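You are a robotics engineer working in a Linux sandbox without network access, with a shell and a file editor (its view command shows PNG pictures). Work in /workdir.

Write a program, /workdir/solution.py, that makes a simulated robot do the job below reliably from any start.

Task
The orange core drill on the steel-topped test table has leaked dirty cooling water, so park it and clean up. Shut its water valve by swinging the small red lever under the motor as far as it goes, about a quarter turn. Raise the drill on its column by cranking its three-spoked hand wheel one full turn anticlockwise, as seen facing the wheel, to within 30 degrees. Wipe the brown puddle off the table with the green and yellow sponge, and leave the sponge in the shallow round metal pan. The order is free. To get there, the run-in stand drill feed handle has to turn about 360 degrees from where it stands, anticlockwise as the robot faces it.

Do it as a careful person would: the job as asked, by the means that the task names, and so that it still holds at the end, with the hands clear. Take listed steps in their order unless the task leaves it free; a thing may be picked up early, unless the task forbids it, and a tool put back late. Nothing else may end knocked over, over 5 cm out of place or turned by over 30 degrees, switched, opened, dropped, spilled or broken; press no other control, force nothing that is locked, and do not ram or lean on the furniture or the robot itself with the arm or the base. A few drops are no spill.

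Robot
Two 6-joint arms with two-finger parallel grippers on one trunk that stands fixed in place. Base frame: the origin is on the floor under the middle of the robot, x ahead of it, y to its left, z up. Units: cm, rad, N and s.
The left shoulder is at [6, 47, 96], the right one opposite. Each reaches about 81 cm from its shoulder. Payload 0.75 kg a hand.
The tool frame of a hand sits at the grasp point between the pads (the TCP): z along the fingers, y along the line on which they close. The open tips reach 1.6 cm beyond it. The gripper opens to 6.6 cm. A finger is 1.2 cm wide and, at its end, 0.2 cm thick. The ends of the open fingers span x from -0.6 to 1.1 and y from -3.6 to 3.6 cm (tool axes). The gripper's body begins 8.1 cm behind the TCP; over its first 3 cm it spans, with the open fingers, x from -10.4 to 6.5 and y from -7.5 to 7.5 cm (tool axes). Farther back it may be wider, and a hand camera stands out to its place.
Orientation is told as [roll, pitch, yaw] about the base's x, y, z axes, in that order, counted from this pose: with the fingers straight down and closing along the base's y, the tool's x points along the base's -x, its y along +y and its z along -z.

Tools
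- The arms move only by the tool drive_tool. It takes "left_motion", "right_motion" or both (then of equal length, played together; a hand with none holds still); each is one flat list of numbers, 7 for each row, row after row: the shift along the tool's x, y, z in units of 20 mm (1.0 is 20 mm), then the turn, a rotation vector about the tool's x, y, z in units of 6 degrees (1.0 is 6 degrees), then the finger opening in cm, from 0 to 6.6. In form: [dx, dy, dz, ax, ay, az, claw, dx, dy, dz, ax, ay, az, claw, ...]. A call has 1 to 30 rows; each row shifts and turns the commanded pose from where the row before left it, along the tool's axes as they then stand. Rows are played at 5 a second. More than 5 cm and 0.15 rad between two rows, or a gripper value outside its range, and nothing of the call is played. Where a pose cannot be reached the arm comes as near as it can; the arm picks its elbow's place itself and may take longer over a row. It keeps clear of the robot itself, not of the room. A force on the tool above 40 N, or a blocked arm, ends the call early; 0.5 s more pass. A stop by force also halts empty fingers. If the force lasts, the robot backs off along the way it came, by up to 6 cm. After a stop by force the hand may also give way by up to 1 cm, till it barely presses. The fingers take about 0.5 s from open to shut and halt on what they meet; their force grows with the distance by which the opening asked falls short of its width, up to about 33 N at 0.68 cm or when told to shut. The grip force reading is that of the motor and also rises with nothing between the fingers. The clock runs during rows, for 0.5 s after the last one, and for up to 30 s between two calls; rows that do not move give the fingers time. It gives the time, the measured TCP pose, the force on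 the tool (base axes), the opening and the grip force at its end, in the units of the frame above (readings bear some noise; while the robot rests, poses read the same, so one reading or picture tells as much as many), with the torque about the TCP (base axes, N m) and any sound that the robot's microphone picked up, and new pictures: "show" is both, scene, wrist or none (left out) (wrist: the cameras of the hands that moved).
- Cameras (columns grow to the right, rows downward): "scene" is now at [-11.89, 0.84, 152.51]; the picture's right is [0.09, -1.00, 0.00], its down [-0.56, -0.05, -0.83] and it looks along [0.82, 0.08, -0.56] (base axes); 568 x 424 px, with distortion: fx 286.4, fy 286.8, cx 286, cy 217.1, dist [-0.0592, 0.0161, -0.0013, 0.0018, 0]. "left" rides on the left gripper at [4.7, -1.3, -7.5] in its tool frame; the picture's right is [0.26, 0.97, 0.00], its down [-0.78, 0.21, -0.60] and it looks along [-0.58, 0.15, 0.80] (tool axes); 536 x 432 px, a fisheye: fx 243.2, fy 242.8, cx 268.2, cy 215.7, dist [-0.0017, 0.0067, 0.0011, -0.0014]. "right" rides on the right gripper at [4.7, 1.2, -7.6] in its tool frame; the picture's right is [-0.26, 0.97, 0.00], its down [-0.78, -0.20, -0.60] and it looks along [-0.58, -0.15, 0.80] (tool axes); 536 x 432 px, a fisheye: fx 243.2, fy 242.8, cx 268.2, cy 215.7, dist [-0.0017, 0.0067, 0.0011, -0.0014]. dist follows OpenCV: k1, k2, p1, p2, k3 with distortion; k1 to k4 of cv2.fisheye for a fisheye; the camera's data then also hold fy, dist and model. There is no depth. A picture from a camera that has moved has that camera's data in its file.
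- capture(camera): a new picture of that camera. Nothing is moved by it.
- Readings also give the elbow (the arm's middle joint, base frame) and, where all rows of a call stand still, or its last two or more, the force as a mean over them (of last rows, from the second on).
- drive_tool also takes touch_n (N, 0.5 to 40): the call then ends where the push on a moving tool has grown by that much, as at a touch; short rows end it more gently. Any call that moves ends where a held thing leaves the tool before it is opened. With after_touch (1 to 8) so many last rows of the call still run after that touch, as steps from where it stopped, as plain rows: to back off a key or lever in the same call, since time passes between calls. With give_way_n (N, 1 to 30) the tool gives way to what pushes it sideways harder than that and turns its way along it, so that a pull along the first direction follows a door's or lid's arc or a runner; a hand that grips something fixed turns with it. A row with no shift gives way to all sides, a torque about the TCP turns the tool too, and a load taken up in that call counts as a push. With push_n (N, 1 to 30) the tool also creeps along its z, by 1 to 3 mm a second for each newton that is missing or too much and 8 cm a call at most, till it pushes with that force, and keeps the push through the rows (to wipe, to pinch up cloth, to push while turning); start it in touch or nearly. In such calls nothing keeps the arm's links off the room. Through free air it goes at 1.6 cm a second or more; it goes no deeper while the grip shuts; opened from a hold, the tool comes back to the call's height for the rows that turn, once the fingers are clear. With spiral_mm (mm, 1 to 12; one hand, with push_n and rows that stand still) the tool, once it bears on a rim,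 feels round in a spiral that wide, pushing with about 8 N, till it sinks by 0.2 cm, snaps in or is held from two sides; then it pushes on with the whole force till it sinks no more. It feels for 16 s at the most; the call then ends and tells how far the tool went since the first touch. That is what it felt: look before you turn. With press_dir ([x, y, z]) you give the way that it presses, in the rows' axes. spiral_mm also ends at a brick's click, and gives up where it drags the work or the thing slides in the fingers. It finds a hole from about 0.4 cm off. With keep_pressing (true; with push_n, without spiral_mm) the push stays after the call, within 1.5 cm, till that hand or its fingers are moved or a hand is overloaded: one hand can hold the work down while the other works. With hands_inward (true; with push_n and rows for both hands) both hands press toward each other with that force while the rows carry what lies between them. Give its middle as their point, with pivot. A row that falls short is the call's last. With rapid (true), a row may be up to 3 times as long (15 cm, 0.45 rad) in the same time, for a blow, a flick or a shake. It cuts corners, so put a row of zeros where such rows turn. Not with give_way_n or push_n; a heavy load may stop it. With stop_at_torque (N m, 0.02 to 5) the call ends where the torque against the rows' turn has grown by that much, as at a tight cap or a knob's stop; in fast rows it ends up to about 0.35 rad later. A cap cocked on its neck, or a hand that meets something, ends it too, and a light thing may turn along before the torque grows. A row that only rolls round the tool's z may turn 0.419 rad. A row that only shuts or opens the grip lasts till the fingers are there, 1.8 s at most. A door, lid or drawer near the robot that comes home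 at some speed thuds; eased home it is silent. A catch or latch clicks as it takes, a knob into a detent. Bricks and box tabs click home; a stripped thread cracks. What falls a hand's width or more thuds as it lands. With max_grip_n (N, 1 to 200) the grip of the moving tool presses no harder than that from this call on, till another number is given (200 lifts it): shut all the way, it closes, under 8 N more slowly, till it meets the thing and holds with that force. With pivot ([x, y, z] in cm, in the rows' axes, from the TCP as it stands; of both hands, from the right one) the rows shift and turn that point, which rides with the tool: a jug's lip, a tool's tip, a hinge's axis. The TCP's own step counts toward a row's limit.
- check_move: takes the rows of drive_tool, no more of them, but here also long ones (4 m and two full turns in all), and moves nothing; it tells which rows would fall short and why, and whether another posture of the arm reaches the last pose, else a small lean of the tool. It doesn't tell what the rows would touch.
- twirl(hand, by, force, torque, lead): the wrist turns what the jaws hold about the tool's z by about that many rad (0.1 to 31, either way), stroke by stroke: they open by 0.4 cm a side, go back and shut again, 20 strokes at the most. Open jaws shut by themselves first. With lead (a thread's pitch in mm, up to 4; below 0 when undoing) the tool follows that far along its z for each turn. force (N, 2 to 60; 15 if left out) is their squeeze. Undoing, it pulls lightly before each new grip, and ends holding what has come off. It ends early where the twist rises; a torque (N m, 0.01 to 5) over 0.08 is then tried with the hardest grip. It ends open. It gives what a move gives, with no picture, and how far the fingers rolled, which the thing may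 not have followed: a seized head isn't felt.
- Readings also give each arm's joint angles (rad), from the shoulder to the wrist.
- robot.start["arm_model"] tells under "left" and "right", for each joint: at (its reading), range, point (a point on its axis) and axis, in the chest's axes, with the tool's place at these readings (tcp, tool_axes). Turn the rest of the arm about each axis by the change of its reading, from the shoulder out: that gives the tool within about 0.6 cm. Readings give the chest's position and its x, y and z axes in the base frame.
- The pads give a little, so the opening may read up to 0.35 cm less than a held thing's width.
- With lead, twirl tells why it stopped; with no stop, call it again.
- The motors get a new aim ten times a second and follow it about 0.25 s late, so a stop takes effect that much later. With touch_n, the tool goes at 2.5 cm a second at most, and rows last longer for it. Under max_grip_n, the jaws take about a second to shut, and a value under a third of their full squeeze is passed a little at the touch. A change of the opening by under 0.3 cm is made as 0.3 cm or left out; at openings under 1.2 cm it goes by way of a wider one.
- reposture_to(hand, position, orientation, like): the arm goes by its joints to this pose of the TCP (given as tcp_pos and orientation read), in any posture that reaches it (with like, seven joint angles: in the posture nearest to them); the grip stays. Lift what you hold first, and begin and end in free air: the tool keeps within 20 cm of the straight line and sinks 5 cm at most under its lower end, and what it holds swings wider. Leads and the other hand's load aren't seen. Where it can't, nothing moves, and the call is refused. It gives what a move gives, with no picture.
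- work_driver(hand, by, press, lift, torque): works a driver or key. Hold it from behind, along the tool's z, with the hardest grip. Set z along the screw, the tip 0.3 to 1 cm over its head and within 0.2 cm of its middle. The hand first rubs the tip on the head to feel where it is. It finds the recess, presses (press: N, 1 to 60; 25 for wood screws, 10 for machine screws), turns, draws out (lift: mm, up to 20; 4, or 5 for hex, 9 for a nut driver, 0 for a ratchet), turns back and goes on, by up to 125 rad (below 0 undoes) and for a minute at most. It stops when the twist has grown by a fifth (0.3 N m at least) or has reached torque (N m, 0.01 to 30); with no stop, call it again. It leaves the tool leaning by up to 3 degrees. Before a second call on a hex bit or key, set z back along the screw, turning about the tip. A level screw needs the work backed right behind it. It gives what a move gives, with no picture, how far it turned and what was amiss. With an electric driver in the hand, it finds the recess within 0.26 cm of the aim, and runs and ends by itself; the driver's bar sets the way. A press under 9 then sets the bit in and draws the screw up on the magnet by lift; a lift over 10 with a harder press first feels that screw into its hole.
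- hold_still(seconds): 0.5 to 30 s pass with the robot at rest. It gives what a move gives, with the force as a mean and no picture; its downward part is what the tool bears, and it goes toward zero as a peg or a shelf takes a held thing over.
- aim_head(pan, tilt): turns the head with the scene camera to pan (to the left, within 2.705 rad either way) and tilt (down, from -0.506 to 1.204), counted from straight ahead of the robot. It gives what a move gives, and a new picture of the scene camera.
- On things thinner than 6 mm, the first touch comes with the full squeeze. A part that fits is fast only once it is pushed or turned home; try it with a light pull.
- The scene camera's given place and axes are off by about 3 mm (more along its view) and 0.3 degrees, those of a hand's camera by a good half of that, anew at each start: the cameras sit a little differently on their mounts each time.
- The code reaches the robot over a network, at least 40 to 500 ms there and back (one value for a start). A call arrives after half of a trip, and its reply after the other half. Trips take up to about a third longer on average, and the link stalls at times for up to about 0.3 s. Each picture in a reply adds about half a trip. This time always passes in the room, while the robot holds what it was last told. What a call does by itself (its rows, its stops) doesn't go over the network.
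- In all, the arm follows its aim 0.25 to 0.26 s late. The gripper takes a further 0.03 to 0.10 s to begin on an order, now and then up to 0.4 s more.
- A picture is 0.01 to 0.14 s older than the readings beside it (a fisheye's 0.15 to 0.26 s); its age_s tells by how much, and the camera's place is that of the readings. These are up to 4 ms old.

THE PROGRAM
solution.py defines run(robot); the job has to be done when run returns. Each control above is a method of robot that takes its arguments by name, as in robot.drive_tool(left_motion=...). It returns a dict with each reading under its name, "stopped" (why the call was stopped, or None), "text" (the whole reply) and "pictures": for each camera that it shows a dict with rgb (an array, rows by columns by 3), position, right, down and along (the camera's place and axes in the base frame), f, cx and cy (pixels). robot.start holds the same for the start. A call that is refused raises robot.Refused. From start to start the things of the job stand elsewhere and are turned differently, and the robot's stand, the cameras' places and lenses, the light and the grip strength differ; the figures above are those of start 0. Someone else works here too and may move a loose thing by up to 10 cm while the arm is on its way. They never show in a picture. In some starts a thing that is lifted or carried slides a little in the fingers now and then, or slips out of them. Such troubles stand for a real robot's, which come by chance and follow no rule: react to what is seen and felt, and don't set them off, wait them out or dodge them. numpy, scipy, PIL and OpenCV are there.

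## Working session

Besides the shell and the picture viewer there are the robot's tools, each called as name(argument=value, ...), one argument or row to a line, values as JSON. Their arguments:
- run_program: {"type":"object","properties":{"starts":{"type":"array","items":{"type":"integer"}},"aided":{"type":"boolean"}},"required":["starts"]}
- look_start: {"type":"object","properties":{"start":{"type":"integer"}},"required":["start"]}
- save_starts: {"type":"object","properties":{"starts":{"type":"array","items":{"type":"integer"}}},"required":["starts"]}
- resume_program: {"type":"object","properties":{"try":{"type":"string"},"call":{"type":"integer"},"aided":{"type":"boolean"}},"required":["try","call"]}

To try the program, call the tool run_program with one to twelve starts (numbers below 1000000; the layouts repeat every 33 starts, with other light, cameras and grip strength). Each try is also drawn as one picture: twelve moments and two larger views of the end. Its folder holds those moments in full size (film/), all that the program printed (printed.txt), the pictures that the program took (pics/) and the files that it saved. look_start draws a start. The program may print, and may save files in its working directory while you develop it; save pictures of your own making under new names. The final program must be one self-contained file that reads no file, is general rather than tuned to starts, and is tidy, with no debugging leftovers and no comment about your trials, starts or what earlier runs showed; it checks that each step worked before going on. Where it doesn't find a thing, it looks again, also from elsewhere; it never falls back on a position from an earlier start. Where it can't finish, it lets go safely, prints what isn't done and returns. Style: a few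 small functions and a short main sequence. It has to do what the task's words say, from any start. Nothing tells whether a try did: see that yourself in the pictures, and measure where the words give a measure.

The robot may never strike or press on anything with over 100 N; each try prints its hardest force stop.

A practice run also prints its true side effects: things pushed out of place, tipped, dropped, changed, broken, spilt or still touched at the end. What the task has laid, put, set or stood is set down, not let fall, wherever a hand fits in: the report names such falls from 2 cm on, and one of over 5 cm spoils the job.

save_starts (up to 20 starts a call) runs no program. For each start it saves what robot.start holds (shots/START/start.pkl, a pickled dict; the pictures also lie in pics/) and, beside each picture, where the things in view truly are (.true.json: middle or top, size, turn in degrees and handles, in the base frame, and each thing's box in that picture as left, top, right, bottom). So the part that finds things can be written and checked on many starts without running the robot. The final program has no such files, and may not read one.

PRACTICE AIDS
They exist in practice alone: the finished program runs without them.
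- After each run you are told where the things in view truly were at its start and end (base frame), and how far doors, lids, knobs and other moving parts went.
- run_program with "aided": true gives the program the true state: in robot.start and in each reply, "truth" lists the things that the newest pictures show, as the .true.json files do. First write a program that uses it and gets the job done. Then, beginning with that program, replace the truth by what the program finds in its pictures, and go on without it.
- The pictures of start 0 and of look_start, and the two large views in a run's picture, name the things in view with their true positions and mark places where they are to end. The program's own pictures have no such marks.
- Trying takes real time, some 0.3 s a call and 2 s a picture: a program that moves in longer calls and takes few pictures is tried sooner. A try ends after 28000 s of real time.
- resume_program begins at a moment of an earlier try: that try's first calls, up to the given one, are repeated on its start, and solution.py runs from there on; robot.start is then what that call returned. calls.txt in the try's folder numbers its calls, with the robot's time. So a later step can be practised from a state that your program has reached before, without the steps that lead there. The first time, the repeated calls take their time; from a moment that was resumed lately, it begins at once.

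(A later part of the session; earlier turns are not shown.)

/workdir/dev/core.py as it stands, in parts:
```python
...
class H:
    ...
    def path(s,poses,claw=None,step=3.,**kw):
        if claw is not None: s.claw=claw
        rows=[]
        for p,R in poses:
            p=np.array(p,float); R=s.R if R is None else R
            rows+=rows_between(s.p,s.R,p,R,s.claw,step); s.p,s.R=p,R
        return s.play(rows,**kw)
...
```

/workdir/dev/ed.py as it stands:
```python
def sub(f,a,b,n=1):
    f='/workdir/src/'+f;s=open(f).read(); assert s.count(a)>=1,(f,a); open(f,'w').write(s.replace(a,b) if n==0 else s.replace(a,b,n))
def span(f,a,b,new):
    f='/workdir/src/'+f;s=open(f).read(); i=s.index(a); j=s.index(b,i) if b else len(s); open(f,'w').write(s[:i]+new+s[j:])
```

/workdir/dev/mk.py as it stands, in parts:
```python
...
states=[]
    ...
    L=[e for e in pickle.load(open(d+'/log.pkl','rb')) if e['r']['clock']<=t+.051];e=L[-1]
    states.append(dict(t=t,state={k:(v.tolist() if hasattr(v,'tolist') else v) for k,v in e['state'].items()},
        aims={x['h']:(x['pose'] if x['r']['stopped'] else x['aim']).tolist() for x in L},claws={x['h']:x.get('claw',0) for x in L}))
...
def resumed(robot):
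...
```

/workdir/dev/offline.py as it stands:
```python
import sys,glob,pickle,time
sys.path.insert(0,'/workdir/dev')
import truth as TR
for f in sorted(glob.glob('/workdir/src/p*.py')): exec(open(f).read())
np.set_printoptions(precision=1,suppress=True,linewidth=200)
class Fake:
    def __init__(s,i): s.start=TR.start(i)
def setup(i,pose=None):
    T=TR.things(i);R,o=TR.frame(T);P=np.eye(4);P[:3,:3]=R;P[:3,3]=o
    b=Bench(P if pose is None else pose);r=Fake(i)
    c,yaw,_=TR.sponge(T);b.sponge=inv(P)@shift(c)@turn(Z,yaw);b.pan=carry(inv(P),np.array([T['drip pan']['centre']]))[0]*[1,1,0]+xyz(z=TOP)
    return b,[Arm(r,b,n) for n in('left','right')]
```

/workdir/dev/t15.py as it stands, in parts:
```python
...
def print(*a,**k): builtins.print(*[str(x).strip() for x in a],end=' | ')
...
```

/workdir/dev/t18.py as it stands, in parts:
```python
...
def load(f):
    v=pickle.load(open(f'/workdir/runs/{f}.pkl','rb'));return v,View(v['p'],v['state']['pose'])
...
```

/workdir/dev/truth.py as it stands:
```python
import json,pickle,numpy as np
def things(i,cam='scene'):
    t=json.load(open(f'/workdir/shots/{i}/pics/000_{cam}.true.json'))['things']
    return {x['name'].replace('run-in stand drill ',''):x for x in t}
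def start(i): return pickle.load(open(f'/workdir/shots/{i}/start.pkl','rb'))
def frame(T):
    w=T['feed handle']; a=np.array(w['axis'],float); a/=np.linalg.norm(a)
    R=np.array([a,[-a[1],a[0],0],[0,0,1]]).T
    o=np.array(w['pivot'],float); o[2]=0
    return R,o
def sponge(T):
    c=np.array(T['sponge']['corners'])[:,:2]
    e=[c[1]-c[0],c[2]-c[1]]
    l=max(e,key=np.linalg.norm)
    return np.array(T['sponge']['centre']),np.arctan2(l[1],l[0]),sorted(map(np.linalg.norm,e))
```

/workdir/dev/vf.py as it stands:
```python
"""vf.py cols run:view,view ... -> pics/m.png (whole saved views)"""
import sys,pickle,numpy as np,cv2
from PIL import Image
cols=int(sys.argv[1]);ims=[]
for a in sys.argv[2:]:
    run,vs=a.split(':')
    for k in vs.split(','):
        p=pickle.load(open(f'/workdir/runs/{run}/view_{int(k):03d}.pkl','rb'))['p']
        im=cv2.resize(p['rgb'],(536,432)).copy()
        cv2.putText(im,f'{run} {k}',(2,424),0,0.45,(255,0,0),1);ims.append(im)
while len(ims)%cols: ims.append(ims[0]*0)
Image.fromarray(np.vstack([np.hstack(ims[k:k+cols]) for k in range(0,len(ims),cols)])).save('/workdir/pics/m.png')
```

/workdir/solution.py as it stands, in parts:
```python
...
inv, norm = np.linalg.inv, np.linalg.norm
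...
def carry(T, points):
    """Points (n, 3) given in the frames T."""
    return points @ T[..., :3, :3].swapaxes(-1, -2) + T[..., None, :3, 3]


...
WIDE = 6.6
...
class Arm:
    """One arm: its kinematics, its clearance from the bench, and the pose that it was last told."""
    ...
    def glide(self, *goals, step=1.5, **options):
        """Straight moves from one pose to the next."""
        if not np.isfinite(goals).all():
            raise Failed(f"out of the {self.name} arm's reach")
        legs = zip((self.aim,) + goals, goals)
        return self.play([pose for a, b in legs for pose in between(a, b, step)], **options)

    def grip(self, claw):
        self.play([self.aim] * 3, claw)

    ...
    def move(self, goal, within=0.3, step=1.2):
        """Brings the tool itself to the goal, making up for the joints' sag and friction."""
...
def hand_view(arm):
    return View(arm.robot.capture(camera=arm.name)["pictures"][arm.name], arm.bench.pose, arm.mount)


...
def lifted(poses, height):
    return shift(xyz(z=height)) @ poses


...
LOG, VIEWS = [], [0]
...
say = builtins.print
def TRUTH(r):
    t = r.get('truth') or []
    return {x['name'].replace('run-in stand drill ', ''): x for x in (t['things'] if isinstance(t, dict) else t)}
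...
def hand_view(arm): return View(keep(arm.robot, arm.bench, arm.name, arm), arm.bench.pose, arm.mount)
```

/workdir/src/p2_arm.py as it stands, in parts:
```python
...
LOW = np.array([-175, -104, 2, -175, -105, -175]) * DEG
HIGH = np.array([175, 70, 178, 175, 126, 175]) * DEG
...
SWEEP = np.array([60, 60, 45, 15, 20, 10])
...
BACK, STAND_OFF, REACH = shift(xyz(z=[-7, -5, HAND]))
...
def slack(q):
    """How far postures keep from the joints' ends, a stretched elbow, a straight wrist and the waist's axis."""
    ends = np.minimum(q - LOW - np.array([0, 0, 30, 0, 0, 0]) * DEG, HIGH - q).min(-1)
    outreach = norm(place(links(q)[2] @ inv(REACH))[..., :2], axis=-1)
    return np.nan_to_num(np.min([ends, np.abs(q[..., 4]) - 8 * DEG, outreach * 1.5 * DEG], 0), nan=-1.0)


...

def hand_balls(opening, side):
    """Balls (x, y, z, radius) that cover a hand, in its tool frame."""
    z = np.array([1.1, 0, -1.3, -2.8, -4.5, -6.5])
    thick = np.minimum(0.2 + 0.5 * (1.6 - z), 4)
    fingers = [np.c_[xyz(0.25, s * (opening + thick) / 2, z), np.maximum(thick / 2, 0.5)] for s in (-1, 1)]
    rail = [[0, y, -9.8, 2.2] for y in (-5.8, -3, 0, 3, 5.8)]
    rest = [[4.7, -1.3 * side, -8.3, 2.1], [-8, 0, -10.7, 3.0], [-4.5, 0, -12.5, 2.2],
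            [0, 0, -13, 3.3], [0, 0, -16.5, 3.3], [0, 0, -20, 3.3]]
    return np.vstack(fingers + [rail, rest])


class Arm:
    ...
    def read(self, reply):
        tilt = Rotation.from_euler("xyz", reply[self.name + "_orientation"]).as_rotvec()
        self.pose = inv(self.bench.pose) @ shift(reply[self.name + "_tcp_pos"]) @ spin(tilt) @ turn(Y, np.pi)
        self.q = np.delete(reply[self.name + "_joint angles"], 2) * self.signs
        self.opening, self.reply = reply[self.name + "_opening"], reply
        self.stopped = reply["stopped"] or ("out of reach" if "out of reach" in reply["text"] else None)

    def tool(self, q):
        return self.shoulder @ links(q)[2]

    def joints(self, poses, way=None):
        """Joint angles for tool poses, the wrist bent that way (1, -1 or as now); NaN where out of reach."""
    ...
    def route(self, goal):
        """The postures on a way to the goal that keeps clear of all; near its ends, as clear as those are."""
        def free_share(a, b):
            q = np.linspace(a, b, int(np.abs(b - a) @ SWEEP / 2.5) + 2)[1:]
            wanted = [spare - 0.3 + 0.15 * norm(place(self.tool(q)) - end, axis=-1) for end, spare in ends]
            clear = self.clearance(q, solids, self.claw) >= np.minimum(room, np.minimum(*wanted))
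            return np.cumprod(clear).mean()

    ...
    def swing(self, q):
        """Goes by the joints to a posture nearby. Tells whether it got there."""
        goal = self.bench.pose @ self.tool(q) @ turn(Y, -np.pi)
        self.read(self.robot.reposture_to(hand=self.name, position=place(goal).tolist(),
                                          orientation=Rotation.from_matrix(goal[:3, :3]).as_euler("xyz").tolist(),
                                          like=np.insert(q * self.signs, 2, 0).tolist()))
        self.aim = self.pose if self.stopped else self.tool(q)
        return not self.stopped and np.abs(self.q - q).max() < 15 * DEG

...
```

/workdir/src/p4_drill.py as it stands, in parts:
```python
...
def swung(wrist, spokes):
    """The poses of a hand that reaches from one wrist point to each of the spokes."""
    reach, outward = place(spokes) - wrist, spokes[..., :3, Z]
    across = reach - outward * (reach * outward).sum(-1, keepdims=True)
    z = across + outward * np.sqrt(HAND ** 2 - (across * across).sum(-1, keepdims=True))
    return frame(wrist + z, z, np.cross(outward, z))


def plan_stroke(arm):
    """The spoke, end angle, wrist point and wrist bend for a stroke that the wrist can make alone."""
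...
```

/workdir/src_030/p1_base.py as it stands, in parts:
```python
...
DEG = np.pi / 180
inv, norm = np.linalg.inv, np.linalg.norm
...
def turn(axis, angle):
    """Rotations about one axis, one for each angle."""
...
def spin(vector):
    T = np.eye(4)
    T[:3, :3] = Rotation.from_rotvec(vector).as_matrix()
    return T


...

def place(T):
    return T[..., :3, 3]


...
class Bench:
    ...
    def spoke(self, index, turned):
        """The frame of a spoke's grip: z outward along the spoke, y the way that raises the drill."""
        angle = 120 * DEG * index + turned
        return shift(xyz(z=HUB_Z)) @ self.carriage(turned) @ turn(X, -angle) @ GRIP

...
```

```bash
cd /workdir; cat > dev/t45.py <<'E'
exec(open('/workdir/dev/offline.py').read())
L=pickle.load(open('/workdir/runs/030_start6/log.pkl','rb'))
b,arms=setup(6,L[0]['bench']);b.pan=b.sponge=None;a=arms[1]
index,until,wrist,way=plan_stroke(a);ready=swung(wrist,b.spoke(index,0.))@BACK
q=a.joints(ready,way);q0=a.q
def mk(mode,seed):
  def find_way(start, goal, free_share):
    def grow(tree, target):
        branch = tree[norm((np.array([branch[-1] for branch in tree]) - target) * SWEEP, axis=1).argmin()]
        share = free_share(branch[-1], target)
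        tip = target if share == 1 else branch[-1] + 0.7 * share * (target - branch[-1])
        if tip is target or share > 0 and slack(tip) > 0:
            tree.append(branch + [tip]);return True
    trees, random = ([[start]], [[goal]]), np.random.default_rng(seed)
    for k in range(600):
        N[0]+=1
        one,other=sorted(trees,key=len) if mode&1 else (trees[k%2],trees[1-k%2])
        if mode&2: via = one[random.integers(len(one))][-1] + random.uniform(0.1, 0.9) * random.normal(size=6)
        elif mode&4: via = one[0][0] + random.uniform(3, 40) * random.normal(size=6)/SWEEP
        else: via = start + random.uniform() * (goal - start) + random.uniform(0.1, 0.9) * random.normal(size=6)
        via=np.clip(via,LOW+.15,HIGH-.15)
        if slack(via) > 7 * DEG and grow(one, via):
            grow(other, one[-1][-1])
            if trees[0][-1][-1] is trees[1][-1][-1]:
                return trees[0][-1] + trees[1][-1][-2::-1]
    return None
  return find_way
shortened=lambda w,f:w
for name,(s,g) in dict(wheel=(q0,q),home=(L[-1]['q'],a.home)).items():
  for mode in map(int,sys.argv[1:]):
    res=[];t=time.time()
    for seed in range(6):
        find_way=mk(mode,seed);N=[0];a.q=s
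        try: a.route(g);res.append(N[0])
        except Failed: res.append(None)
    print(name,mode,res,'%.0f s'%(time.time()-t),flush=True)
E
(python3 dev/t45.py 1 3 & python3 dev/t45.py 2 4 5; wait)
```

```text
wheel 2 [71, 81, 180, 90, 247, 48] 5 s
wheel 4 [23, 192, 417, 101, 223, 28] 8 s
wheel 1 [690, 113, 64, 137, 989, 357] 15 s
wheel 3 [42, 50, 122, 72, 131, 38] 3 s
wheel 5 [221, 156, 34, 245, 132, 89] 6 s
home 2 [167, 157, 44, 458, 160, 120] 13 s
home 1 [225, 384, 491, 195, 388, 314] 18 s
home 3 [240, 80, 143, 124, 138, 27] 9 s
home 4 [135, None, 110, 124, 381, 339] 39 s
home 5 [628, 352, 64, 1478, 368, 404] 36 s
```

```bash
cd /workdir; cat > dev/x2.py <<'E'
import sys; sys.path.insert(0,'/workdir/dev')
from ed import *
span('p2_arm.py','def find_way(','def hand_balls(','''def find_way(start, goal, free_share):
    """Postures from start to goal, found by growing a tree at random from each till they meet; None if they don't."""
    def grow(tree, target):
        branch = tree[norm((np.array([branch[-1] for branch in tree]) - target) * SWEEP, axis=1).argmin()]
        share = free_share(branch[-1], target)
        tip = target if share == 1 else branch[-1] + 0.7 * share * (target - branch[-1])
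        if share > 0 and slack(tip) > 0:
            tree.append(branch + [tip])

    trees, random = ([[start]], [[goal]]), np.random.default_rng(0)
    for _ in range(800):
        small, large = sorted(trees, key=len)
        grow(large, small[-1][-1])
        if large[-1][-1] is small[-1][-1]:
            return trees[0][-1] + trees[1][-1][-2::-1]
        via = small[random.integers(len(small))][-1] + random.uniform(0.1, 0.9) * random.normal(size=6)
        grow(small, np.clip(via, LOW + 8 * DEG, HIGH - 8 * DEG))
    return None


def shortened(way, free_share):
    """The way with its corners cut, from either end in turn."""
    for _ in range(4):
        spots = [q for a, b in zip(way, way[1:]) for q in np.linspace(a, b, 5)[1:] if slack(q) > 0 or (q == b).all()]
        way = way[:1]
        while spots:
            k = next((k for k in range(len(spots) - 1, 0, -1) if free_share(way[-1], spots[k]) == 1), 0)
            way, spots = way + [spots[k]], spots[k + 1:]
        way.reverse()
    return way


''')
sub('p2_arm.py','if share > 0 and slack(tip) > 0:','if share == 1 or share > 0 and slack(tip) > 0:')
sub('p2_arm.py','''        goal = self.bench.pose @ self.tool(q) @ turn(Y, -np.pi)
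        self.read(self.robot.reposture_to(hand=self.name, position=place(goal).tolist(),
                                          orientation=Rotation.from_matrix(goal[:3, :3]).as_euler("xyz").tolist(),
                                          like=np.insert(q * self.signs, 2, 0).tolist()))
''','''        goal = self.bench.pose @ self.tool(q) @ turn(Y, -np.pi)
        self.read(self.robot.reposture_to(hand=self.name, position=place(goal).tolist(), orientation=angles_of(goal),
                                          like=np.insert(q * self.signs, 2, 0).tolist()))
''')
sub('p1_base.py','def place(T):','''def angles_of(T):
    """The roll, pitch and yaw of a pose."""
    yaw = np.arctan2(T[Y, X], T[X, X])
    rest = turn(Z, -yaw) @ T
    return [float(a) for a in (np.arctan2(-rest[Y, Z], rest[Y, Y]), np.arctan2(-rest[Z, X], rest[X, X]), yaw)]


def place(T):''')
E
python3 dev/x2.py; python3 dev/t43.py; python3 - <<'E'
exec(open('/workdir/dev/offline.py').read())
for T in [spin(np.random.randn(3)) for _ in range(3)]+[turn(Z,.3)@turn(Y,np.pi/2)@turn(X,1.),turn(Y,-np.pi/2)@turn(X,2.)]:
    print(np.abs(Rotation.from_euler('xyz',angles_of(T)).as_matrix()-T[:3,:3]).max())
E
```

```text
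wheel 4 len 141 direct 104 t 1.2 [[31.0, -66.0, 103.0, 130.0, -98.0, 28.0], [29.0, -64.0, 117.0, 129.0, -100.0, 30.0]]
wheel 4 len 131 direct 104 t 1.4 [[30.0, -33.0, 115.0, 137.0, -84.0, 3.0], [21.0, -48.0, 123.0, 151.0, -94.0, 14.0]]
wheel 4 len 143 direct 104 t 1.7 [[-9.0, -73.0, 124.0, 119.0, -69.0, 11.0], [12.0, -61.0, 146.0, 128.0, -100.0, 21.0]]
wheel 4 len 140 direct 104 t 1.4 [[3.0, -72.0, 116.0, 133.0, -66.0, 12.0], [1.0, -71.0, 126.0, 135.0, -80.0, 5.0]]
wheel 3 len 169 direct 104 t 1.5 [[-26.0, -72.0, 119.0, 161.0, -96.0, 49.0]]
home 4 len 244 direct 135 t 1.6 [[-136.0, -25.0, 134.0, 88.0, -1.0, -12.0], [-50.0, -46.0, 87.0, 126.0, 48.0, -57.0]]
home 5 len 218 direct 135 t 3.4 [[-121.0, -6.0, 114.0, 76.0, 58.0, 18.0], [-94.0, -34.0, 69.0, 100.0, 86.0, 13.0], [-1.0, -29.0, 84.0, 3.0, 101.0, 0.0]]
home 5 len 301 direct 135 t 4.6 [[-155.0, -5.0, 99.0, 29.0, 81.0, 8.0], [-31.0, -75.0, 107.0, 11.0, 108.0, -27.0], [4.0, -31.0, 85.0, 2.0, 104.0, 3.0]]
home 5 len 308 direct 135 t 5.0 [[-116.0, 15.0, 133.0, 70.0, 88.0, -9.0], [-137.0, -64.0, 119.0, 44.0, 112.0, -13.0], [19.0, -40.0, 94.0, -2.0, 92.0, 13.0]]
home 5 len 231 direct 135 t 3.4 [[-122.0, -19.0, 90.0, -14.0, 44.0, -8.0], [-45.0, -49.0, 88.0, 36.0, 53.0, 42.0], [-16.0, -32.0, 94.0, 48.0, 76.0, 34.0]]
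2.220446049250313e-16
2.220446049250313e-16
5.551115123125783e-17
1.150082162877554e-16
2.220446049250313e-16
```

```bash
cd /workdir; python3 - <<'E'
import sys; sys.path.insert(0,'/workdir/dev')
from ed import *
sub('p2_arm.py','if share == 1 or share > 0 and slack(tip) > 0:','if share > 0 and (slack(tip) > 4 * DEG or tip is start or tip is goal):')
sub('p2_arm.py','''        spots = [q for a, b in zip(way, way[1:]) for q in np.linspace(a, b, 5)[1:] if slack(q) > 0 or (q == b).all()]
''','''        spots = [q for leg in zip(way, way[1:]) for q in np.linspace(*leg, 5)[1:]]
        spots = [q for q in spots[:-1] if slack(q) > 4 * DEG] + way[-1:]
''')
E
python3 dev/t43.py | cut -c1-200; for r in 9 28 26 2 4; do echo == $r; grep -nE "over_pan|pan offset|use_sponge<|move<use_|let_go|pan \[|sponge [0-9]|survey|stains" runs/030_start$r/log.txt | grep -v "wipe<\|take" | tail -22 | cut -c1-170; done
```

```text
wheel 4 len 137 direct 104 t 1.2 [[17.0, -68.0, 109.0, 136.0, -85.0, 19.0], [15.0, -65.0, 135.0, 133.0, -93.0, 23.0]]
wheel 3 len 133 direct 104 t 0.6 [[33.0, -50.0, 108.0, 153.0, -97.0, 6.0]]
wheel 3 len 155 direct 104 t 2.1 [[30.0, -80.0, 107.0, 138.0, -97.0, 19.0]]
wheel 4 len 122 direct 104 t 0.9 [[33.0, -37.0, 131.0, 155.0, -79.0, 50.0], [25.0, -49.0, 145.0, 134.0, -100.0, 41.0]]
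wheel 4 len 120 direct 104 t 0.6 [[31.0, -48.0, 122.0, 141.0, -83.0, 12.0], [30.0, -51.0, 129.0, 142.0, -95.0, 17.0]]
home 5 len 228 direct 135 t 3.9 [[-133.0, 4.0, 133.0, 134.0, 96.0, -44.0], [-104.0, -46.0, 95.0, 105.0, 76.0, -32.0], [-17.0, -27.0, 82.0, 32.0, 106.0, -12.0]]
home 5 len 278 direct 135 t 4.5 [[-136.0, -1.0, 101.0, 107.0, 26.0, -1.0], [-55.0, -75.0, 97.0, 25.0, 73.0, -23.0], [-4.0, -32.0, 111.0, 30.0, 117.0, -24.0]]
home 5 len 296 direct 135 t 3.1 [[-149.0, -14.0, 110.0, 4.0, 58.0, 35.0], [-38.0, -82.0, 82.0, 35.0, 118.0, -10.0], [3.0, -27.0, 87.0, 1.0, 106.0, 2.0]]
home 5 len 257 direct 135 t 3.6 [[-112.0, 20.0, 146.0, 78.0, 89.0, -6.0], [-107.0, -30.0, 70.0, 63.0, 42.0, 4.0], [4.0, -46.0, 58.0, -14.0, 41.0, 6.0]]
home 5 len 261 direct 135 t 3.0 [[-122.0, -19.0, 90.0, -14.0, 44.0, -8.0], [-24.0, -65.0, 92.0, 6.0, 65.0, -12.0], [9.0, -39.0, 98.0, -2.0, 97.0, -11.0]]
== 9
226:   stains [(1960, array([-16.,  39.]))]
233:   sponge 8.60 x 5.72 scale 1.12 [-9.2 42.7 75.2] yaw -48
297:      view 36 left hand_view<over_pan<use_sponge<clean_up<carry_out sp [-16.6  53.2  78.2] -54
298:   pan offset [0.  0.2 1. ] match 0.15
299:      view 37 scene scene_view<seen_dirt<use_sponge<clean_up<carry_out sp [-16.6  53.3  78.2] -54
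300:   stains []
301:284.5 l move<use_sponge<cl n2 [-16.5  53.9  79.5] lag [-0.1  0.2 -1. ] F [-7  1  4] op 3.7 [-15  41  89 -50  32  84] sp [-16.3  53.5  78.2] -55 
302:285.6 l move<use_sponge<cl n2 [-16.8  54.2  78. ] lag [ 0.   0.1 -0.9] F [-16   4   5] op 3.7 [-15  43  88 -49  32  83] sp [-16.5  53.7  76.7] -54 
303:286.8 l move<use_sponge<cl n3 [-16.6  54.1  75. ] lag [-0.3 -0.  -1.4] F [-12   5  10] op 3.8 [-15  47  87 -54  30  89] sp [-16.4  53.7  74. ] -54 
304:287.7 l move<use_sponge<cl n1 [-16.6  54.1  74.8] lag [-1.   0.1 -2. ] F [ 5 -1  7] op 3.8 [-15  47  87 -55  30  90] sp [-16.4  53.6  73.9] -54 
305:288.6 l move<use_sponge<cl n1 [-16.8  54.1  74.5] lag [-1.1  0.1 -2.3] F [-11   4  12] op 3.8 [-15  47  87 -54  30  89] sp [-16.5  53.7  73.9] -54 
306:290.1 l grip<let_go<clean_ n3 [-17.1  53.9  74.2] lag [-0.7  0.3 -1.9] F [-9  2 11] op 6.5 [-15  48  87 -53  30  88] sp [-17.   53.6  73.9] -57 
307:292.9 l move<let_go<clean_ n11 [-17.2  53.9  79.4] lag [0.4 0.  1.2] F [ 9 -3 -9] op 6.6 [-15  41  89 -47  34  81] sp [-17.7  53.4  75.4] -56 
311:      view 38 scene scene_view<lookouts<survey<clean_up<carry_out sp [-18.7  52.9  75.1] -58
312:   sponge 8.75 x 4.81 scale 1.08 [-17.8  53.4  75.2] yaw -74
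313:   pan [-17.1  53.5  72. ] match 0.40
314:      view 39 left hand_view<lookouts<survey<clean_up<carry_out sp [-18.7  52.9  75.1] -58
318:      view 40 scene scene_view<lookouts<survey<clean_up<carry_out sp [-18.7  52.9  75.1] -58
319:   sponge 8.75 x 4.84 scale 1.08 [-17.9  53.5  75.2] yaw -74
320:      view 41 left hand_view<lookouts<survey<clean_up<carry_out sp [-18.7  52.9  75.1] -58
321:   sponge 9.55 x 6.18 scale 1.01 [-18.2  54.3  75.2] yaw -71
323:   stains [(35, array([-16.,  60.]))]
== 28
247:   sponge 2.01 x 1.60 scale 3.74 [-16.2  50.6  75.2] yaw 0
248:      view 32 left hand_view<lookouts<survey<clean_up<carry_out sp [-22.9  50.8  77. ] -32
253:      view 33 scene scene_view<lookouts<survey<clean_up<carry_out sp [-22.9  50.8  77. ] -32
254:   sponge 2.57 x 1.74 scale 3.82 [-16.6  50.4  75.2] yaw 0
255:   pan [-6.9 38.5 72. ] match 0.12
256:      view 34 left hand_view<lookouts<survey<clean_up<carry_out sp [-22.9  50.8  77. ] -32
257:   sponge 5.00 x 1.39 scale 1.92 [-23.4  51.8  75.2] yaw -29
258:   pan [-25.5  53.2  72. ] match 0.45
261:      view 35 scene scene_view<lookouts<survey<clean_up<carry_out sp [-22.9  50.8  77. ] -32
262:   sponge 2.53 x 1.73 scale 3.89 [-16.6  50.5  75.2] yaw -0
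263:      view 36 left hand_view<lookouts<survey<clean_up<carry_out sp [-22.9  50.8  77. ] -32
264:   sponge 3.03 x 0.98 scale 3.65 [-23.4  47.5  75.2] yaw -29
266:      view 37 scene scene_view<lookouts<survey<clean_up<carry_out sp [-22.9  50.8  77. ] -32
267:   sponge 2.54 x 1.72 scale 3.90 [-16.6  50.5  75.2] yaw 0
268:      view 38 left hand_view<lookouts<survey<clean_up<carry_out sp [-22.9  50.8  77. ] -32
269:   sponge 5.93 x 2.06 scale 1.73 [-23.9  52.3  75.2] yaw -30
270:   sponge 1.04 x 0.74 scale 9.07 [-24.   48.6  75.2] yaw -0
271:   sponge 0.49 x 0.49 scale 13.01 [-24.8  51.8  75.2] yaw -90
272:   sponge 0.49 x 0.49 scale 13.12 [-21.9  49.2  75.2] yaw -90
275:      view 39 scene scene_view<lookouts<survey<clean_up<carry_out sp [-22.9  50.8  77. ] -32
276:   sponge 1.99 x 1.56 scale 3.88 [-16.3  50.5  75.2] yaw 0
277:      view 40 left hand_view<lookouts<survey<clean_up<carry_out sp [-22.9  50.8  77. ] -32
== 26
98:      view 11 scene scene_view<lookouts<survey<clean_up<carry_out sp [-5.8 56.  73.6] 20
99:   sponge 9.22 x 6.42 scale 0.99 [-6.3 55.5 75.2] yaw 20
100:   pan [-22.8  52.9  72. ] match 0.46
102:   stains [(2577, array([-15.,  40.]))]
109:   sponge 9.17 x 5.91 scale 1.08 [-6.6 55.  75.2] yaw 16
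172:      view 18 left hand_view<over_pan<use_sponge<clean_up<carry_out sp [-22.3  53.7  78.6] 24
173:   pan offset [-0.5  0.  -0.5] match 0.31
174:      view 19 scene scene_view<seen_dirt<use_sponge<clean_up<carry_out sp [-22.3  53.7  78.7] 24
175:   stains []
176:174.4 l move<use_sponge<cl n2 [-22.8  53.2  80. ] lag [-0.6  0.1 -1.3] F [ 4 -3  4] op 3.5 [ -33   32  106   60   33 -103] sp [-22.4  53.4  78.6] 24 
177:175.3 l move<use_sponge<cl n2 [-23.3  53.3  78.4] lag [-0.5  0.1 -1. ] F [-2  1  5] op 3.5 [ -33   34  106   60   32 -103] sp [-23.   53.5  76.9] 24 
178:176.7 l move<use_sponge<cl n3 [-23.   53.   75.4] lag [-0.   0.  -0.9] F [-12   6   9] op 3.5 [ -33   38  105   67   30 -111] sp [-22.7  53.3  74.1] 24 
179:177.5 l move<use_sponge<cl n1 [-23.   53.1  75.1] lag [-0.2  0.2 -1. ] F [-13   8   8] op 3.5 [ -33   39  105   65   30 -110] sp [-22.7  53.3  74. ] 24 
180:179.7 l grip<let_go<clean_ n3 [-23.   53.1  75.1] lag [-0.2  0.2 -1. ] F [-2  2  1] op 6.6 [ -33   39  105   65   30 -109] sp [-22.7  53.3  73.9] 24 
181:182.2 l move<let_go<clean_ n10 [-22.9  53.1  80.5] lag [ 0.1 -0.   0.8] F [  8  -5 -10] op 6.6 [-33  31 105  56  33 -98] sp [-22.8  53.6  73.9] 22 
185:      view 20 scene scene_view<lookouts<survey<clean_up<carry_out sp [-22.8  53.6  73.9] 22
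186:   sponge 9.66 x 6.45 scale 0.98 [-22.8  53.6  75.2] yaw 21
187:   pan [-22.8  52.9  72. ] match 0.60
189:   stains []
== 2
214:   sponge 8.85 x 6.40 scale 1.06 [-4.6 54.  75.2] yaw 72
222:175.1 l grip<let_go<clean_ n3 [-6.5 56.4 79.8] lag [ 0.9 -0.3  3.9] F [ 4 -2 -7] op 6.6 [-26  59  50  34  49 -65] sp [-7.  56.6 73.6] -49 
223:177.1 l move<let_go<clean_ n7 [-6.4 56.3 84.9] lag [ 0.6 -0.2  4.2] F [-1  0 -8] op 6.6 [-26  55  49  32  53 -61] sp [-7.  56.6 73.6] -49 
228:      view 27 scene scene_view<lookouts<survey<clean_up<carry_out sp [-7.  56.6 73.6] -49
229:   sponge 9.56 x 6.72 scale 0.98 [-6.6 56.  75.2] yaw -49
230:   pan [-22.8  52.6  72. ] match 0.44
232:   stains [(2712, array([-15.,  40.])), (147, array([-12.,  54.])), (25, array([-7., 61.]))]
238:   sponge 9.40 x 5.96 scale 1.06 [-7.2 57.1 75.2] yaw -49
312:      view 36 left hand_view<over_pan<use_sponge<clean_up<carry_out sp [-23.5  53.1  78.4] -69
313:   pan offset [ 0.  -0.2  0. ] match 0.25
314:      view 37 scene scene_view<seen_dirt<use_sponge<clean_up<carry_out sp [-23.5  53.2  78.4] -68
315:   stains [(266, array([-20.,  50.]))]
316:236.6 l move<use_sponge<cl n2 [-22.8  53.6  79.9] lag [ 0.1  0.2 -0.6] F [-13   4   6] op 3.7 [-17  35 100 -55  34  98] sp [-22.7  53.1  78.4] -69 
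317:237.6 l move<use_sponge<cl n2 [-23.3  53.4  78.7] lag [-0.3 -0.1 -0.7] F [-13   3   5] op 3.7 [-17  36 100 -55  34  98] sp [-23.2  52.9  77.2] -69 
318:239.2 l move<use_sponge<cl n4 [-23.1  53.4  75.3] lag [-0.2  0.2 -0.9] F [-9  2  8] op 3.7 [-17  41  99 -61  32 105] sp [-23.1  52.9  74. ] -69 
319:240.0 l move<use_sponge<cl n1 [-23.2  53.5  75.1] lag [-0.4  0.2 -1.1] F [-9  3  8] op 3.7 [-17  41  98 -59  31 103] sp [-23.2  53.   73.9] -69 
320:242.2 l grip<let_go<clean_ n3 [-23.3  53.5  75.1] lag [-0.4  0.2 -1.1] F [-4  1  1] op 6.6 [-17  41  98 -59  32 102] sp [-23.2  52.9  73.9] -69 
321:244.8 l move<let_go<clean_ n10 [-23.3  53.7  80.5] lag [ 0.1 -0.2  1. ] F [  9  -2 -10] op 6.6 [-17  34  99 -51  35  93] sp [-23.4  53.   73.9] -67 
325:      view 38 scene scene_view<lookouts<survey<clean_up<carry_out sp [-23.4  53.   73.9] -67
326:   sponge 9.07 x 6.68 scale 1.04 [-22.9  52.7  75.2] yaw -68
327:   pan [-23.1  52.6  72. ] match 0.63
329:   stains []
== 4
159:   pan [-22.8  52.6  72. ] match 0.51
161:   stains [(2796, array([-15.,  40.]))]
169:   sponge 9.34 x 7.16 scale 1.00 [-4.9 45.6 75.2] yaw 72
177:201.6 l grip<let_go<clean_ n3 [-7.3 48.2 80.2] lag [ 0.8 -0.3  3.7] F [ 25 -14  -7] op 6.6 [-28  62  45  34  54 -68] sp [-7.7 49.3 73.6] -47 
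182:      view 27 scene scene_view<lookouts<survey<clean_up<carry_out sp [-7.7 49.3 73.6] -47
183:   sponge 9.52 x 6.90 scale 1.00 [-6.8 49.2 75.2] yaw -45
184:   pan [-22.8  52.6  72. ] match 0.48
186:   stains [(2745, array([-15.,  40.])), (240, array([-7., 55.]))]
192:   sponge 9.83 x 6.32 scale 1.01 [-7.7 49.5 75.2] yaw -47
257:      view 34 left hand_view<over_pan<use_sponge<clean_up<carry_out sp [-23.4  52.2  79.3] -69
258:   pan offset [ 0.2  0.  -0.5] match 0.26
259:      view 35 scene scene_view<seen_dirt<use_sponge<clean_up<carry_out sp [-23.4  52.2  79.3] -68
260:   stains []
261:265.2 l move<use_sponge<cl n2 [-23.6  53.1  79.9] lag [ 0.4  0.1 -0.5] F [-13   2   5] op 3.8 [-10  33 104 -57  37 105] sp [-23.   52.2  78.9] -68 
262:266.2 l move<use_sponge<cl n1 [-23.6  53.2  78.7] lag [ 0.1 -0.1 -0.5] F [-15   3   4] op 3.8 [-10  35 103 -56  36 104] sp [-23.   52.3  77.7] -69 
263:267.5 l move<use_sponge<cl n3 [-23.8  53.   75.3] lag [ 0.2 -0.  -0.6] F [-13   3   7] op 3.8 [-10  39 103 -61  34 111] sp [-23.2  52.1  74.3] -69 
264:269.5 l grip<let_go<clean_ n3 [-23.8  53.   75.3] lag [ 0.2 -0.  -0.6] F [-4  1  0] op 6.6 [-10  40 103 -62  34 111] sp [-23.2  52.1  73.9] -69 
265:272.0 l move<let_go<clean_ n9 [-23.8  52.9  80.8] lag [0.2 0.1 0.8] F [15 -3 -9] op 6.6 [-10  32 103 -55  38 103] sp [-23.4  52.1  73.9] -68 
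269:      view 36 scene scene_view<lookouts<survey<clean_up<carry_out sp [-23.4  52.1  73.9] -68
270:   sponge 9.11 x 6.58 scale 1.03 [-22.7  52.1  75.2] yaw -67
271:   pan [-22.8  52.6  72. ] match 0.63
273:   stains []
```

```bash
cd /workdir; awk 'NR>=205 && NR<=246' runs/030_start28/log.txt | cut -c1-165; grep -nE "^ *[0-9]+ +(28[0-9]|29[0-9])\." runs/030_start9/calls.txt | cut -c1-100; python3 dev/vf.py 3 030_start9:36,41 030_start28:29,34,36,38
```

```text
   grip 6.9 3.67
243.5 l move<ferry<over_pa n1 [-23.3  53.2  80.2] lag [-0.5 -0.3 -0.3] F [9 3 1] op 3.7 [ 81  10 143 -28  50 159] sp [-23.   53.4  78.6] -86 
   grip 7.0 3.67
   grip 7.0 3.67
244.7 l move<ferry<over_pa n1 [-22.7  52.8  80. ] lag [-0.6 -0.6 -0.4] F [6 5 8] op 3.7 [ 81  11 143 -31  49 161] sp [-22.5  52.9  78.4] -90 
   grip 6.6 3.67
      view 23 left hand_view<over_pan<use_sponge<clean_up<carry_out sp [-22.6  52.9  78.3] 89
   pan offset [ 0.8 -0.8 -0.5] match 0.10
      view 24 scene scene_view<seen_dirt<use_sponge<clean_up<carry_out sp [-22.6  52.9  78.3] 89
   stains []
248.7 l move<use_sponge<cl n2 [-21.8  52.   78.9] lag [-0.1 -0.2 -0.3] F [-8 -4  4] op 3.7 [ 76  15 140 -30  49 156] sp [-21.8  52.1  77.4] 84 
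249.8 l move<use_sponge<cl n1 [-21.9  51.9  78.8] lag [-0.4 -0.4 -0.3] F [-5 -2  5] op 3.7 [ 76  15 140 -30  49 156] sp [-22.   52.   77.3] 84 
251.5 l move<use_sponge<cl n4 [-22.2  51.7  75.5] lag [-0.3 -0.3 -0.6] F [-1  0 10] op 3.7 [ 76  23 140 -33  43 160] sp [-22.4  52.   74.5] 78 
253.2 l grip<let_go<clean_ n3 [-22.1  51.7  75.4] lag [-0.4 -0.3 -0.5] F [0 0 4] op 6.6 [ 76  23 140 -33  43 161] sp [-22.4  52.2  75. ] 83 
255.7 l move<let_go<clean_ n8 [-21.9  51.8  80.7] lag [-0.   0.   0.2] F [ 10   4 -10] op 6.6 [ 76  10 141 -28  52 153] sp [-22.1  52.2  79.7] 70 
257.4 l travel<go_home<loo n1 [-16.6  46.5  87. ] lag [ 0.6 -0.   1. ] F [ -1   0 -10] op 6.6 [ 58   4 130 -24  64 115] sp [-23.   50.9  77.1] -31 
259.0 l travel<go_home<loo n1 [-15.   38.8  96. ] lag [ 0.2 -0.2  1.2] F [ 0  1 -9] op 6.6 [ 40  -5 118 -21  76  76] sp [-22.9  50.8  77. ] -32 
260.6 l travel<go_home<loo n1 [-18.8  33.1 105.2] lag [-0.1 -0.1  1.2] F [ 1  1 -9] op 6.6 [ 20 -11 105 -10  92  38] sp [-22.9  50.8  77. ] -32 
262.1 l travel<go_home<loo n1 [-25.2  30.9 114.8] lag [-0.3  0.2  1. ] F [ 1  0 -8] op 6.6 [  0 -18  92   0 109   0] sp [-22.9  50.8  77. ] -32 
      view 25 scene scene_view<lookouts<survey<clean_up<carry_out sp [-22.9  50.8  77. ] -32
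   sponge 2.54 x 1.72 scale 3.88 [-16.6  50.5  75.2] yaw 0
   pan [-6.9 38.5 72. ] match 0.13
      view 26 left hand_view<lookouts<survey<clean_up<carry_out sp [-22.9  50.8  77. ] -32
   sponge 5.34 x 1.35 scale 1.80 [-23.5  51.9  75.2] yaw -30
   pan [-25.5  53.2  72. ] match 0.49
265.9 l travel<lookouts<su n1 [-15.9  37.9 105.1] lag [ 0.1  0.1 -0.1] F [ 1 -2  6] op 6.6 [ 24 -13 106   0  89   2] sp [-22.9  50.8  77. ] -32 
267.5 l travel<lookouts<su n1 [-13.3  49.9  95.3] lag [ 0.   0.1 -0.1] F [1 0 7] op 6.6 [ 49  -8 120   0  68   4] sp [-22.9  50.8  77. ] -32 
      view 27 scene scene_view<lookouts<survey<clean_up<carry_out sp [-22.9  50.8  77. ] -32
   sponge 2.40 x 1.67 scale 3.89 [-16.5  50.5  75.2] yaw 0
      view 28 left hand_view<lookouts<survey<clean_up<carry_out sp [-22.9  50.8  77. ] -32
   sponge 3.09 x 0.97 scale 3.49 [-23.4  47.4  75.2] yaw -30
270.2 l travel<lookouts<su n1 [-15.5  43.5  94.6] lag [-0.1 -0.2  0.7] F [13 -1  0] op 6.6 [ 36 -10 124   0  68 -10] sp [-22.9  50.8  77. ] -32 
271.6 l travel<lookouts<su n1 [-19.1  38.1  94.7] lag [-0.1 -0.1  0.5] F [12 -4  1] op 6.6 [ 22 -14 128   0  68 -23] sp [-22.9  50.8  77. ] -32 
      view 29 scene scene_view<lookouts<survey<clean_up<carry_out sp [-22.9  50.8  77. ] -32
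   sponge 2.45 x 1.69 scale 3.86 [-16.5  50.5  75.2] yaw -0
      view 30 left hand_view<lookouts<survey<clean_up<carry_out sp [-22.9  50.8  77. ] -32
   sponge 6.08 x 1.96 scale 1.69 [-23.8  52.3  75.2] yaw -31
   sponge 1.60 x 0.78 scale 6.25 [-23.8  48.3  75.2] yaw -37
   sponge 0.49 x 0.49 scale 13.01 [-22.8  49.2  75.2] yaw -90
274.4 l travel<lookouts<su n1 [-13.   46.2  94.8] lag [0.5 0.2 0.4] F [-11  -1  -4] op 6.6 [ 41  -6 119   0  69  -3] sp [-22.9  50.8  77. ] -32 
275.9 l travel<lookouts<su n1 [-9.7 57.7 94.8] lag [0.4 0.3 0.4] F [-13  -5  -4] op 6.6 [ 61   1 110   0  69  16] sp [-22.9  50.8  77. ] -32 
      view 31 scene scene_view<lookouts<survey<clean_up<carry_out sp [-22.9  50.8  77. ] -32
189:189 280.1 s drive_tool
190:190 281.6 s drive_tool
191:191 281.7 s capture
192:192 283.3 s capture
193:193 284.5 s drive_tool
194:194 285.6 s drive_tool
195:195 286.8 s drive_tool
196:196 287.7 s drive_tool
197:197 288.6 s drive_tool
198:198 290.1 s drive_tool
199:199 292.9 s drive_tool
200:200 294.4 s reposture_to
201:201 295.7 s reposture_to
202:202 297.1 s reposture_to
203:203 297.2 s capture
204:204 297.8 s capture
205:205 299.3 s reposture_to
```

View /workdir/pics/m.png

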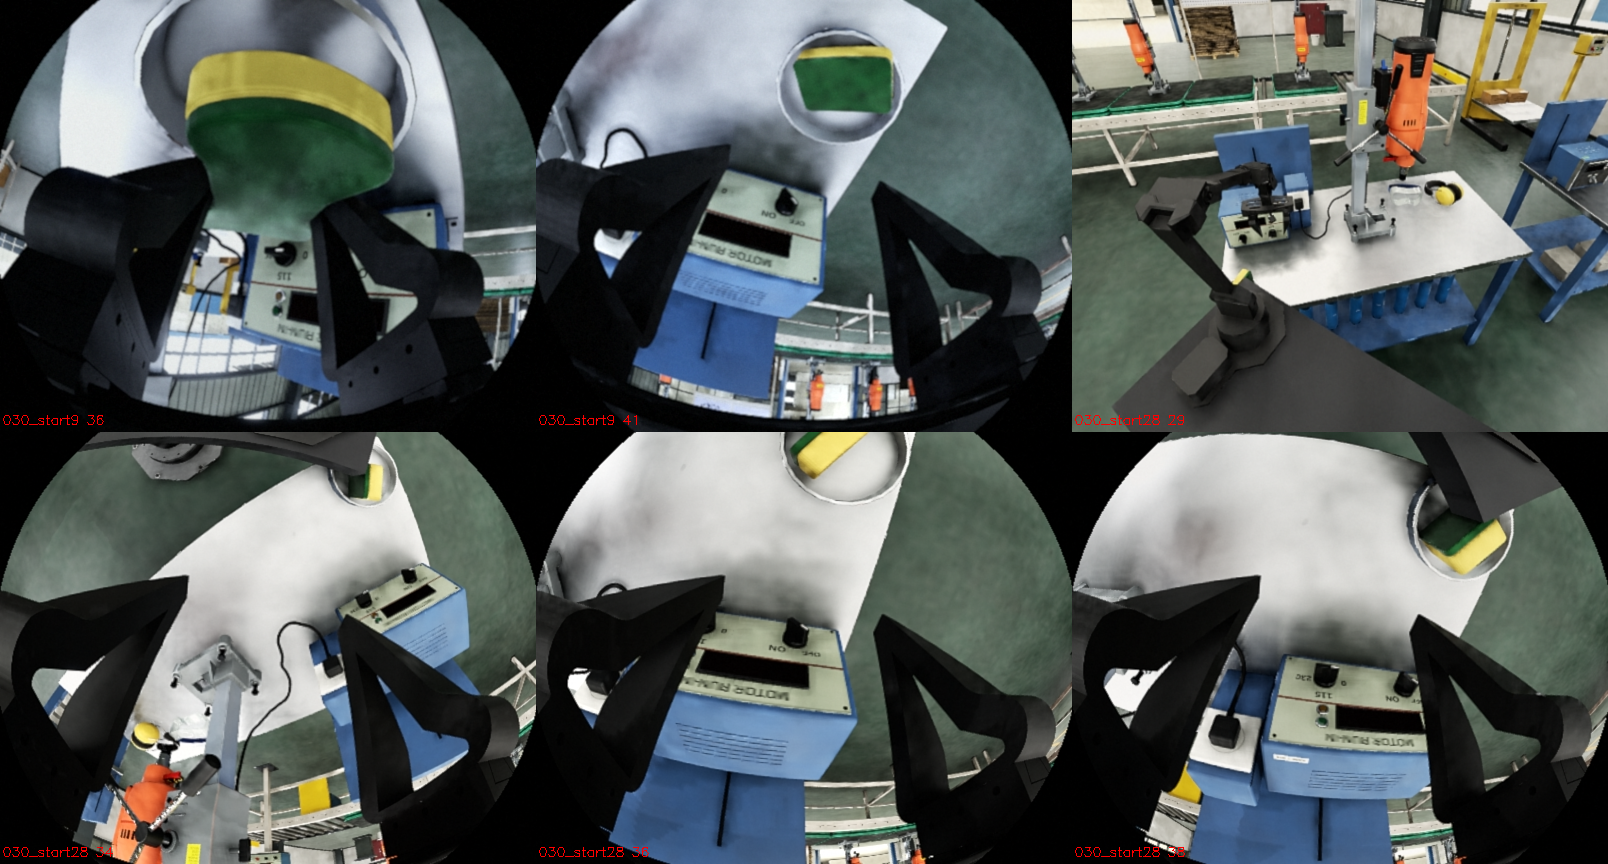

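```bash
cd /workdir; cat > dev/e20.py <<'E'

def tell(arm):
    hand_view(arm)
    t=TRUTH(arm.robot.capture(camera='scene'))
    for r in (arm.reply,):
        pass
def sp(arm, tag=''):
    r=arm.robot.capture(camera=arm.name); t=TRUTH(r); P=inv(arm.bench.pose)
    VIEWS[0]+=1; pickle.dump(dict(p=r['pictures'][arm.name],who='x',truth=t,state=dict(vars(arm.bench)),pose=arm.pose,mount=arm.mount),open('view_%03d.pkl'%VIEWS[0],'wb'))
    say(tag,'tool',place(arm.pose),'op %.2f'%arm.opening,'sp',carry(P,np.array([t['sponge']['centre']]))[0],'z',np.array(t['sponge']['corners'])[:,2],'pan',carry(P,np.array([t['drip pan']['centre']]))[0][:2] if 'drip pan' in t else '')
def run(robot):
    bench,arms=resumed(robot);arm=arms[0];arm.mount=np.eye(4)
    sp(arm,'held')
    arm.grip(WIDE);sp(arm,'open')
    p=arm.pose
    arm.move(lifted(p,0.6),0.3,step=0.8);sp(arm)
    for k in range(7):
        arm.glide(lifted(arm.aim,0.6),step=0.6);sp(arm)
E
python3 dev/mk.py e20.py 030_start9 197; python3 -c "import ast;ast.parse(open('solution.py').read())"
```

```text
(no output)
```

resume_program(
  try="030_start9",
  call=197,
  aided=true,
)

```text
start 9: the program crashed; ended at 289 s after 0 calls; force stops 1, the hardest at 40 N; side effects: sponge is still touched; picture: runs/031_start9/film.png
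truly, at the start (base frame, cm): run-in stand drill water valve middle [73.3, -37.5, 92.1], turned to 80.0 degrees (shut 0.0, open 80.0); run-in stand drill feed handle middle [66.2, -29.2, 108.5], turned to 0.1 degrees (shut 0.0, open 360.0); sponge middle [71.5, 24.6, 73.6]; drip pan middle [57.4, 23.4, 73.5], turned 178.0 degrees
truly, at the end (base frame, cm): run-in stand drill water valve middle [73.3, -35.9, 103.0], turned to 0.0 degrees (shut 0.0, open 80.0); run-in stand drill feed handle middle [66.2, -29.2, 117.2], turned to -354.4 degrees (shut 0.0, open 360.0); sponge middle [57.9, 24.4, 73.9]; drip pan middle [57.4, 23.4, 73.5], turned 178.0 degrees; run-in stand power switch middle [73.8, 22.8, 77.8], turned to 0.0 degrees (shut 0.0, open 90.0); run-in stand volts dial middle [73.8, 11.2, 77.8], turned to 0.0 degrees (shut 0.0, open 180.0); run-in stand drill plug middle [79.8, -1.0, 86.0], turned -90.0 degrees; core bit middle [64.8, 15.2, 34.0], turned -101.0 degrees
truly, parts that move: run-in stand drill water valve turns from 0 (shut) to 80 (open) degrees: 80 at the start, -0 to 80 on the way, 0 at the end; run-in stand drill feed handle turns from 0 (shut) to 360 (open) degrees: 0.1 at the start, -355.2 to 1.1 on the way, -354.4 at the end; run-in stand drill switch turns from -25 (shut) to 25 (open) degrees: -25 at the start, -25 to -25 on the way, -25 at the end; run-in stand drill carriage slides from 0 (shut) to 260 (open) mm: -0 at the start, -0.3 to 86.8 on the way, 86.6 at the end; run-in stand drill carriage lock turns from 0 (shut) to 180 (open) degrees: 0 at the start, 0 to 0 on the way, -0 at the end; run-in stand drill spindle turns from 0 (shut) to 360 (open) degrees: 0 at the start, 0 to 0 on the way, 0 at the end; run-in stand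 power switch turns from 0 (shut) to 90 (open) degrees: 0 at the start, 0 to 0 on the way, 0 at the end; run-in stand volts dial turns from 0 (shut) to 180 (open) degrees: 0 at the start, 0 to 0 on the way, 0 at the end
Traceback (most recent call last):
  File "solution.py", line 1216, in run
    bench,arms=resumed(robot);arm=arms[0];arm.mount=np.eye(4)
               ~~~~~~~^^^^^^^
  File "solution.py", line 1201, in resumed
    arms=[Arm(robot,bench,n) for n in('left','right')]
          ~~~^^^^^^^^^^^^^^^
  File "solution.py", line 259, in __init__
    self.mount = fit_mount(robot.start["pictures"][name], bench.pose @ self.pose, self.side)
                           ~~~~~~~~~~~~~~~~~~~~~~~^^^^^^
KeyError: 'left'
```

```bash
cd /workdir; python3 - <<'E'
s=open('dev/mk.py').read()
s=s.replace("""    states.append(dict(t=t,""","""    mounts={}
    for f in sorted(glob.glob(d+'/view_*.pkl')):
        v=pickle.load(open(f,'rb'))
        if v.get('mount') is not None: mounts['left' if np.dot(v['p']['right'],(v['state']['pose']@v['pose'])[:3,0])>0 else 'right']=v['mount'].tolist()
    states.append(dict(t=t,mounts=mounts,""")
s=s.replace("""    arms=[Arm(robot,bench,n) for n in('left','right')]
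""","""    global fit_mount
    robot.start['pictures']=dict(left='left',right='right');fit_mount=lambda n,*a:np.array(S['mounts'].get(n,np.eye(4)))
    arms=[Arm(robot,bench,n) for n in('left','right')]
""")
open('dev/mk.py','w').write(s)
E
sed -i 's/;arm.mount=np.eye(4)//' dev/e20.py; python3 dev/mk.py e20.py 030_start9 197; grep -o "'mounts': {'[a-z]*'" solution.py
```

```text
'mounts': {'right'
```

resume_program(
  try="030_start9",
  call=197,
  aided=true,
)

```text
start 9: the program ran to its end; ended at 303 s after 23 calls; force stops 0; side effects: none; picture: runs/032_start9/film.png
truly, at the start (base frame, cm): run-in stand drill water valve middle [73.3, -37.5, 92.1], turned to 80.0 degrees (shut 0.0, open 80.0); run-in stand drill feed handle middle [66.2, -29.2, 108.5], turned to 0.1 degrees (shut 0.0, open 360.0); sponge middle [71.5, 24.6, 73.6]; drip pan middle [57.4, 23.4, 73.5], turned 178.0 degrees
truly, at the end (base frame, cm): run-in stand drill water valve middle [73.3, -35.9, 103.0], turned to 0.0 degrees (shut 0.0, open 80.0); run-in stand drill feed handle middle [66.2, -29.2, 117.2], turned to -354.4 degrees (shut 0.0, open 360.0); sponge middle [57.2, 24.2, 73.9]; drip pan middle [57.7, 23.8, 73.5], turned 176.0 degrees; run-in stand power switch middle [73.8, 22.8, 77.8], turned to 0.0 degrees (shut 0.0, open 90.0); run-in stand volts dial middle [73.8, 11.2, 77.8], turned to 0.0 degrees (shut 0.0, open 180.0); run-in stand drill plug middle [79.8, -1.0, 86.0], turned -90.0 degrees; core bit middle [64.8, 15.2, 34.0], turned -101.0 degrees
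truly, parts that move: run-in stand drill water valve turns from 0 (shut) to 80 (open) degrees: 80 at the start, 0 to 80 on the way, 0 at the end; run-in stand drill feed handle turns from 0 (shut) to 360 (open) degrees: 0.1 at the start, -354.4 to 0.1 on the way, -354.4 at the end; run-in stand power switch turns from 0 (shut) to 90 (open) degrees: 0 at the start, 0 to 0 on the way, 0 at the end; run-in stand volts dial turns from 0 (shut) to 180 (open) degrees: 0 at the start, 0 to 0 on the way, 0 at the end
held tool [-16.8  54.2  74.6] op 3.77 sp [-16.5  53.7  73.9] z [72.7 72.6 72.6 72.7] pan [-17.1  52.7]
open tool [-17.1  53.9  74.2] op 6.55 sp [-17.   53.6  73.9] z [72.6 72.6 72.6 74. ] pan [-16.8  53.1]
 tool [-17.3  54.   74.6] op 6.58 sp [-17.1  53.6  73.9] z [72.6 72.6 75.2 75.2] pan [-16.8  53.1]
 tool [-17.3  54.1  74.6] op 6.58 sp [-17.1  53.6  73.9] z [72.6 72.6 75.2 75.2] pan [-16.8  53.1]
 tool [-17.5  54.1  74.5] op 6.58 sp [-17.2  53.5  73.9] z [72.6 72.6 75.2 75.2] pan [-16.8  53.1]
 tool [-17.7  54.2  74.4] op 6.58 sp [-17.3  53.5  73.9] z [72.6 72.6 75.2 75.2] pan [-16.8  53.1]
 tool [-17.6  54.1  75. ] op 6.58 sp [-17.3  53.5  73.9] z [75.2 75.2 75.2 75.2] pan [-16.8  53.1]
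 tool [-17.6  54.1  75.8] op 6.58 sp [-17.3  53.5  73.9] z [75.2 75.2 75.2 74. ] pan [-16.8  53.1]
 tool [-17.6  54.1  76.2] op 6.58 sp [-17.3  53.5  73.9] z [75.2 75.2 75.2 74. ] pan [-16.8  53.1]
 tool [-17.6  54.1  76.9] op 6.58 sp [-17.3  53.5  73.9] z [75.2 75.2 75.2 74. ] pan [-16.8  53.1]
```

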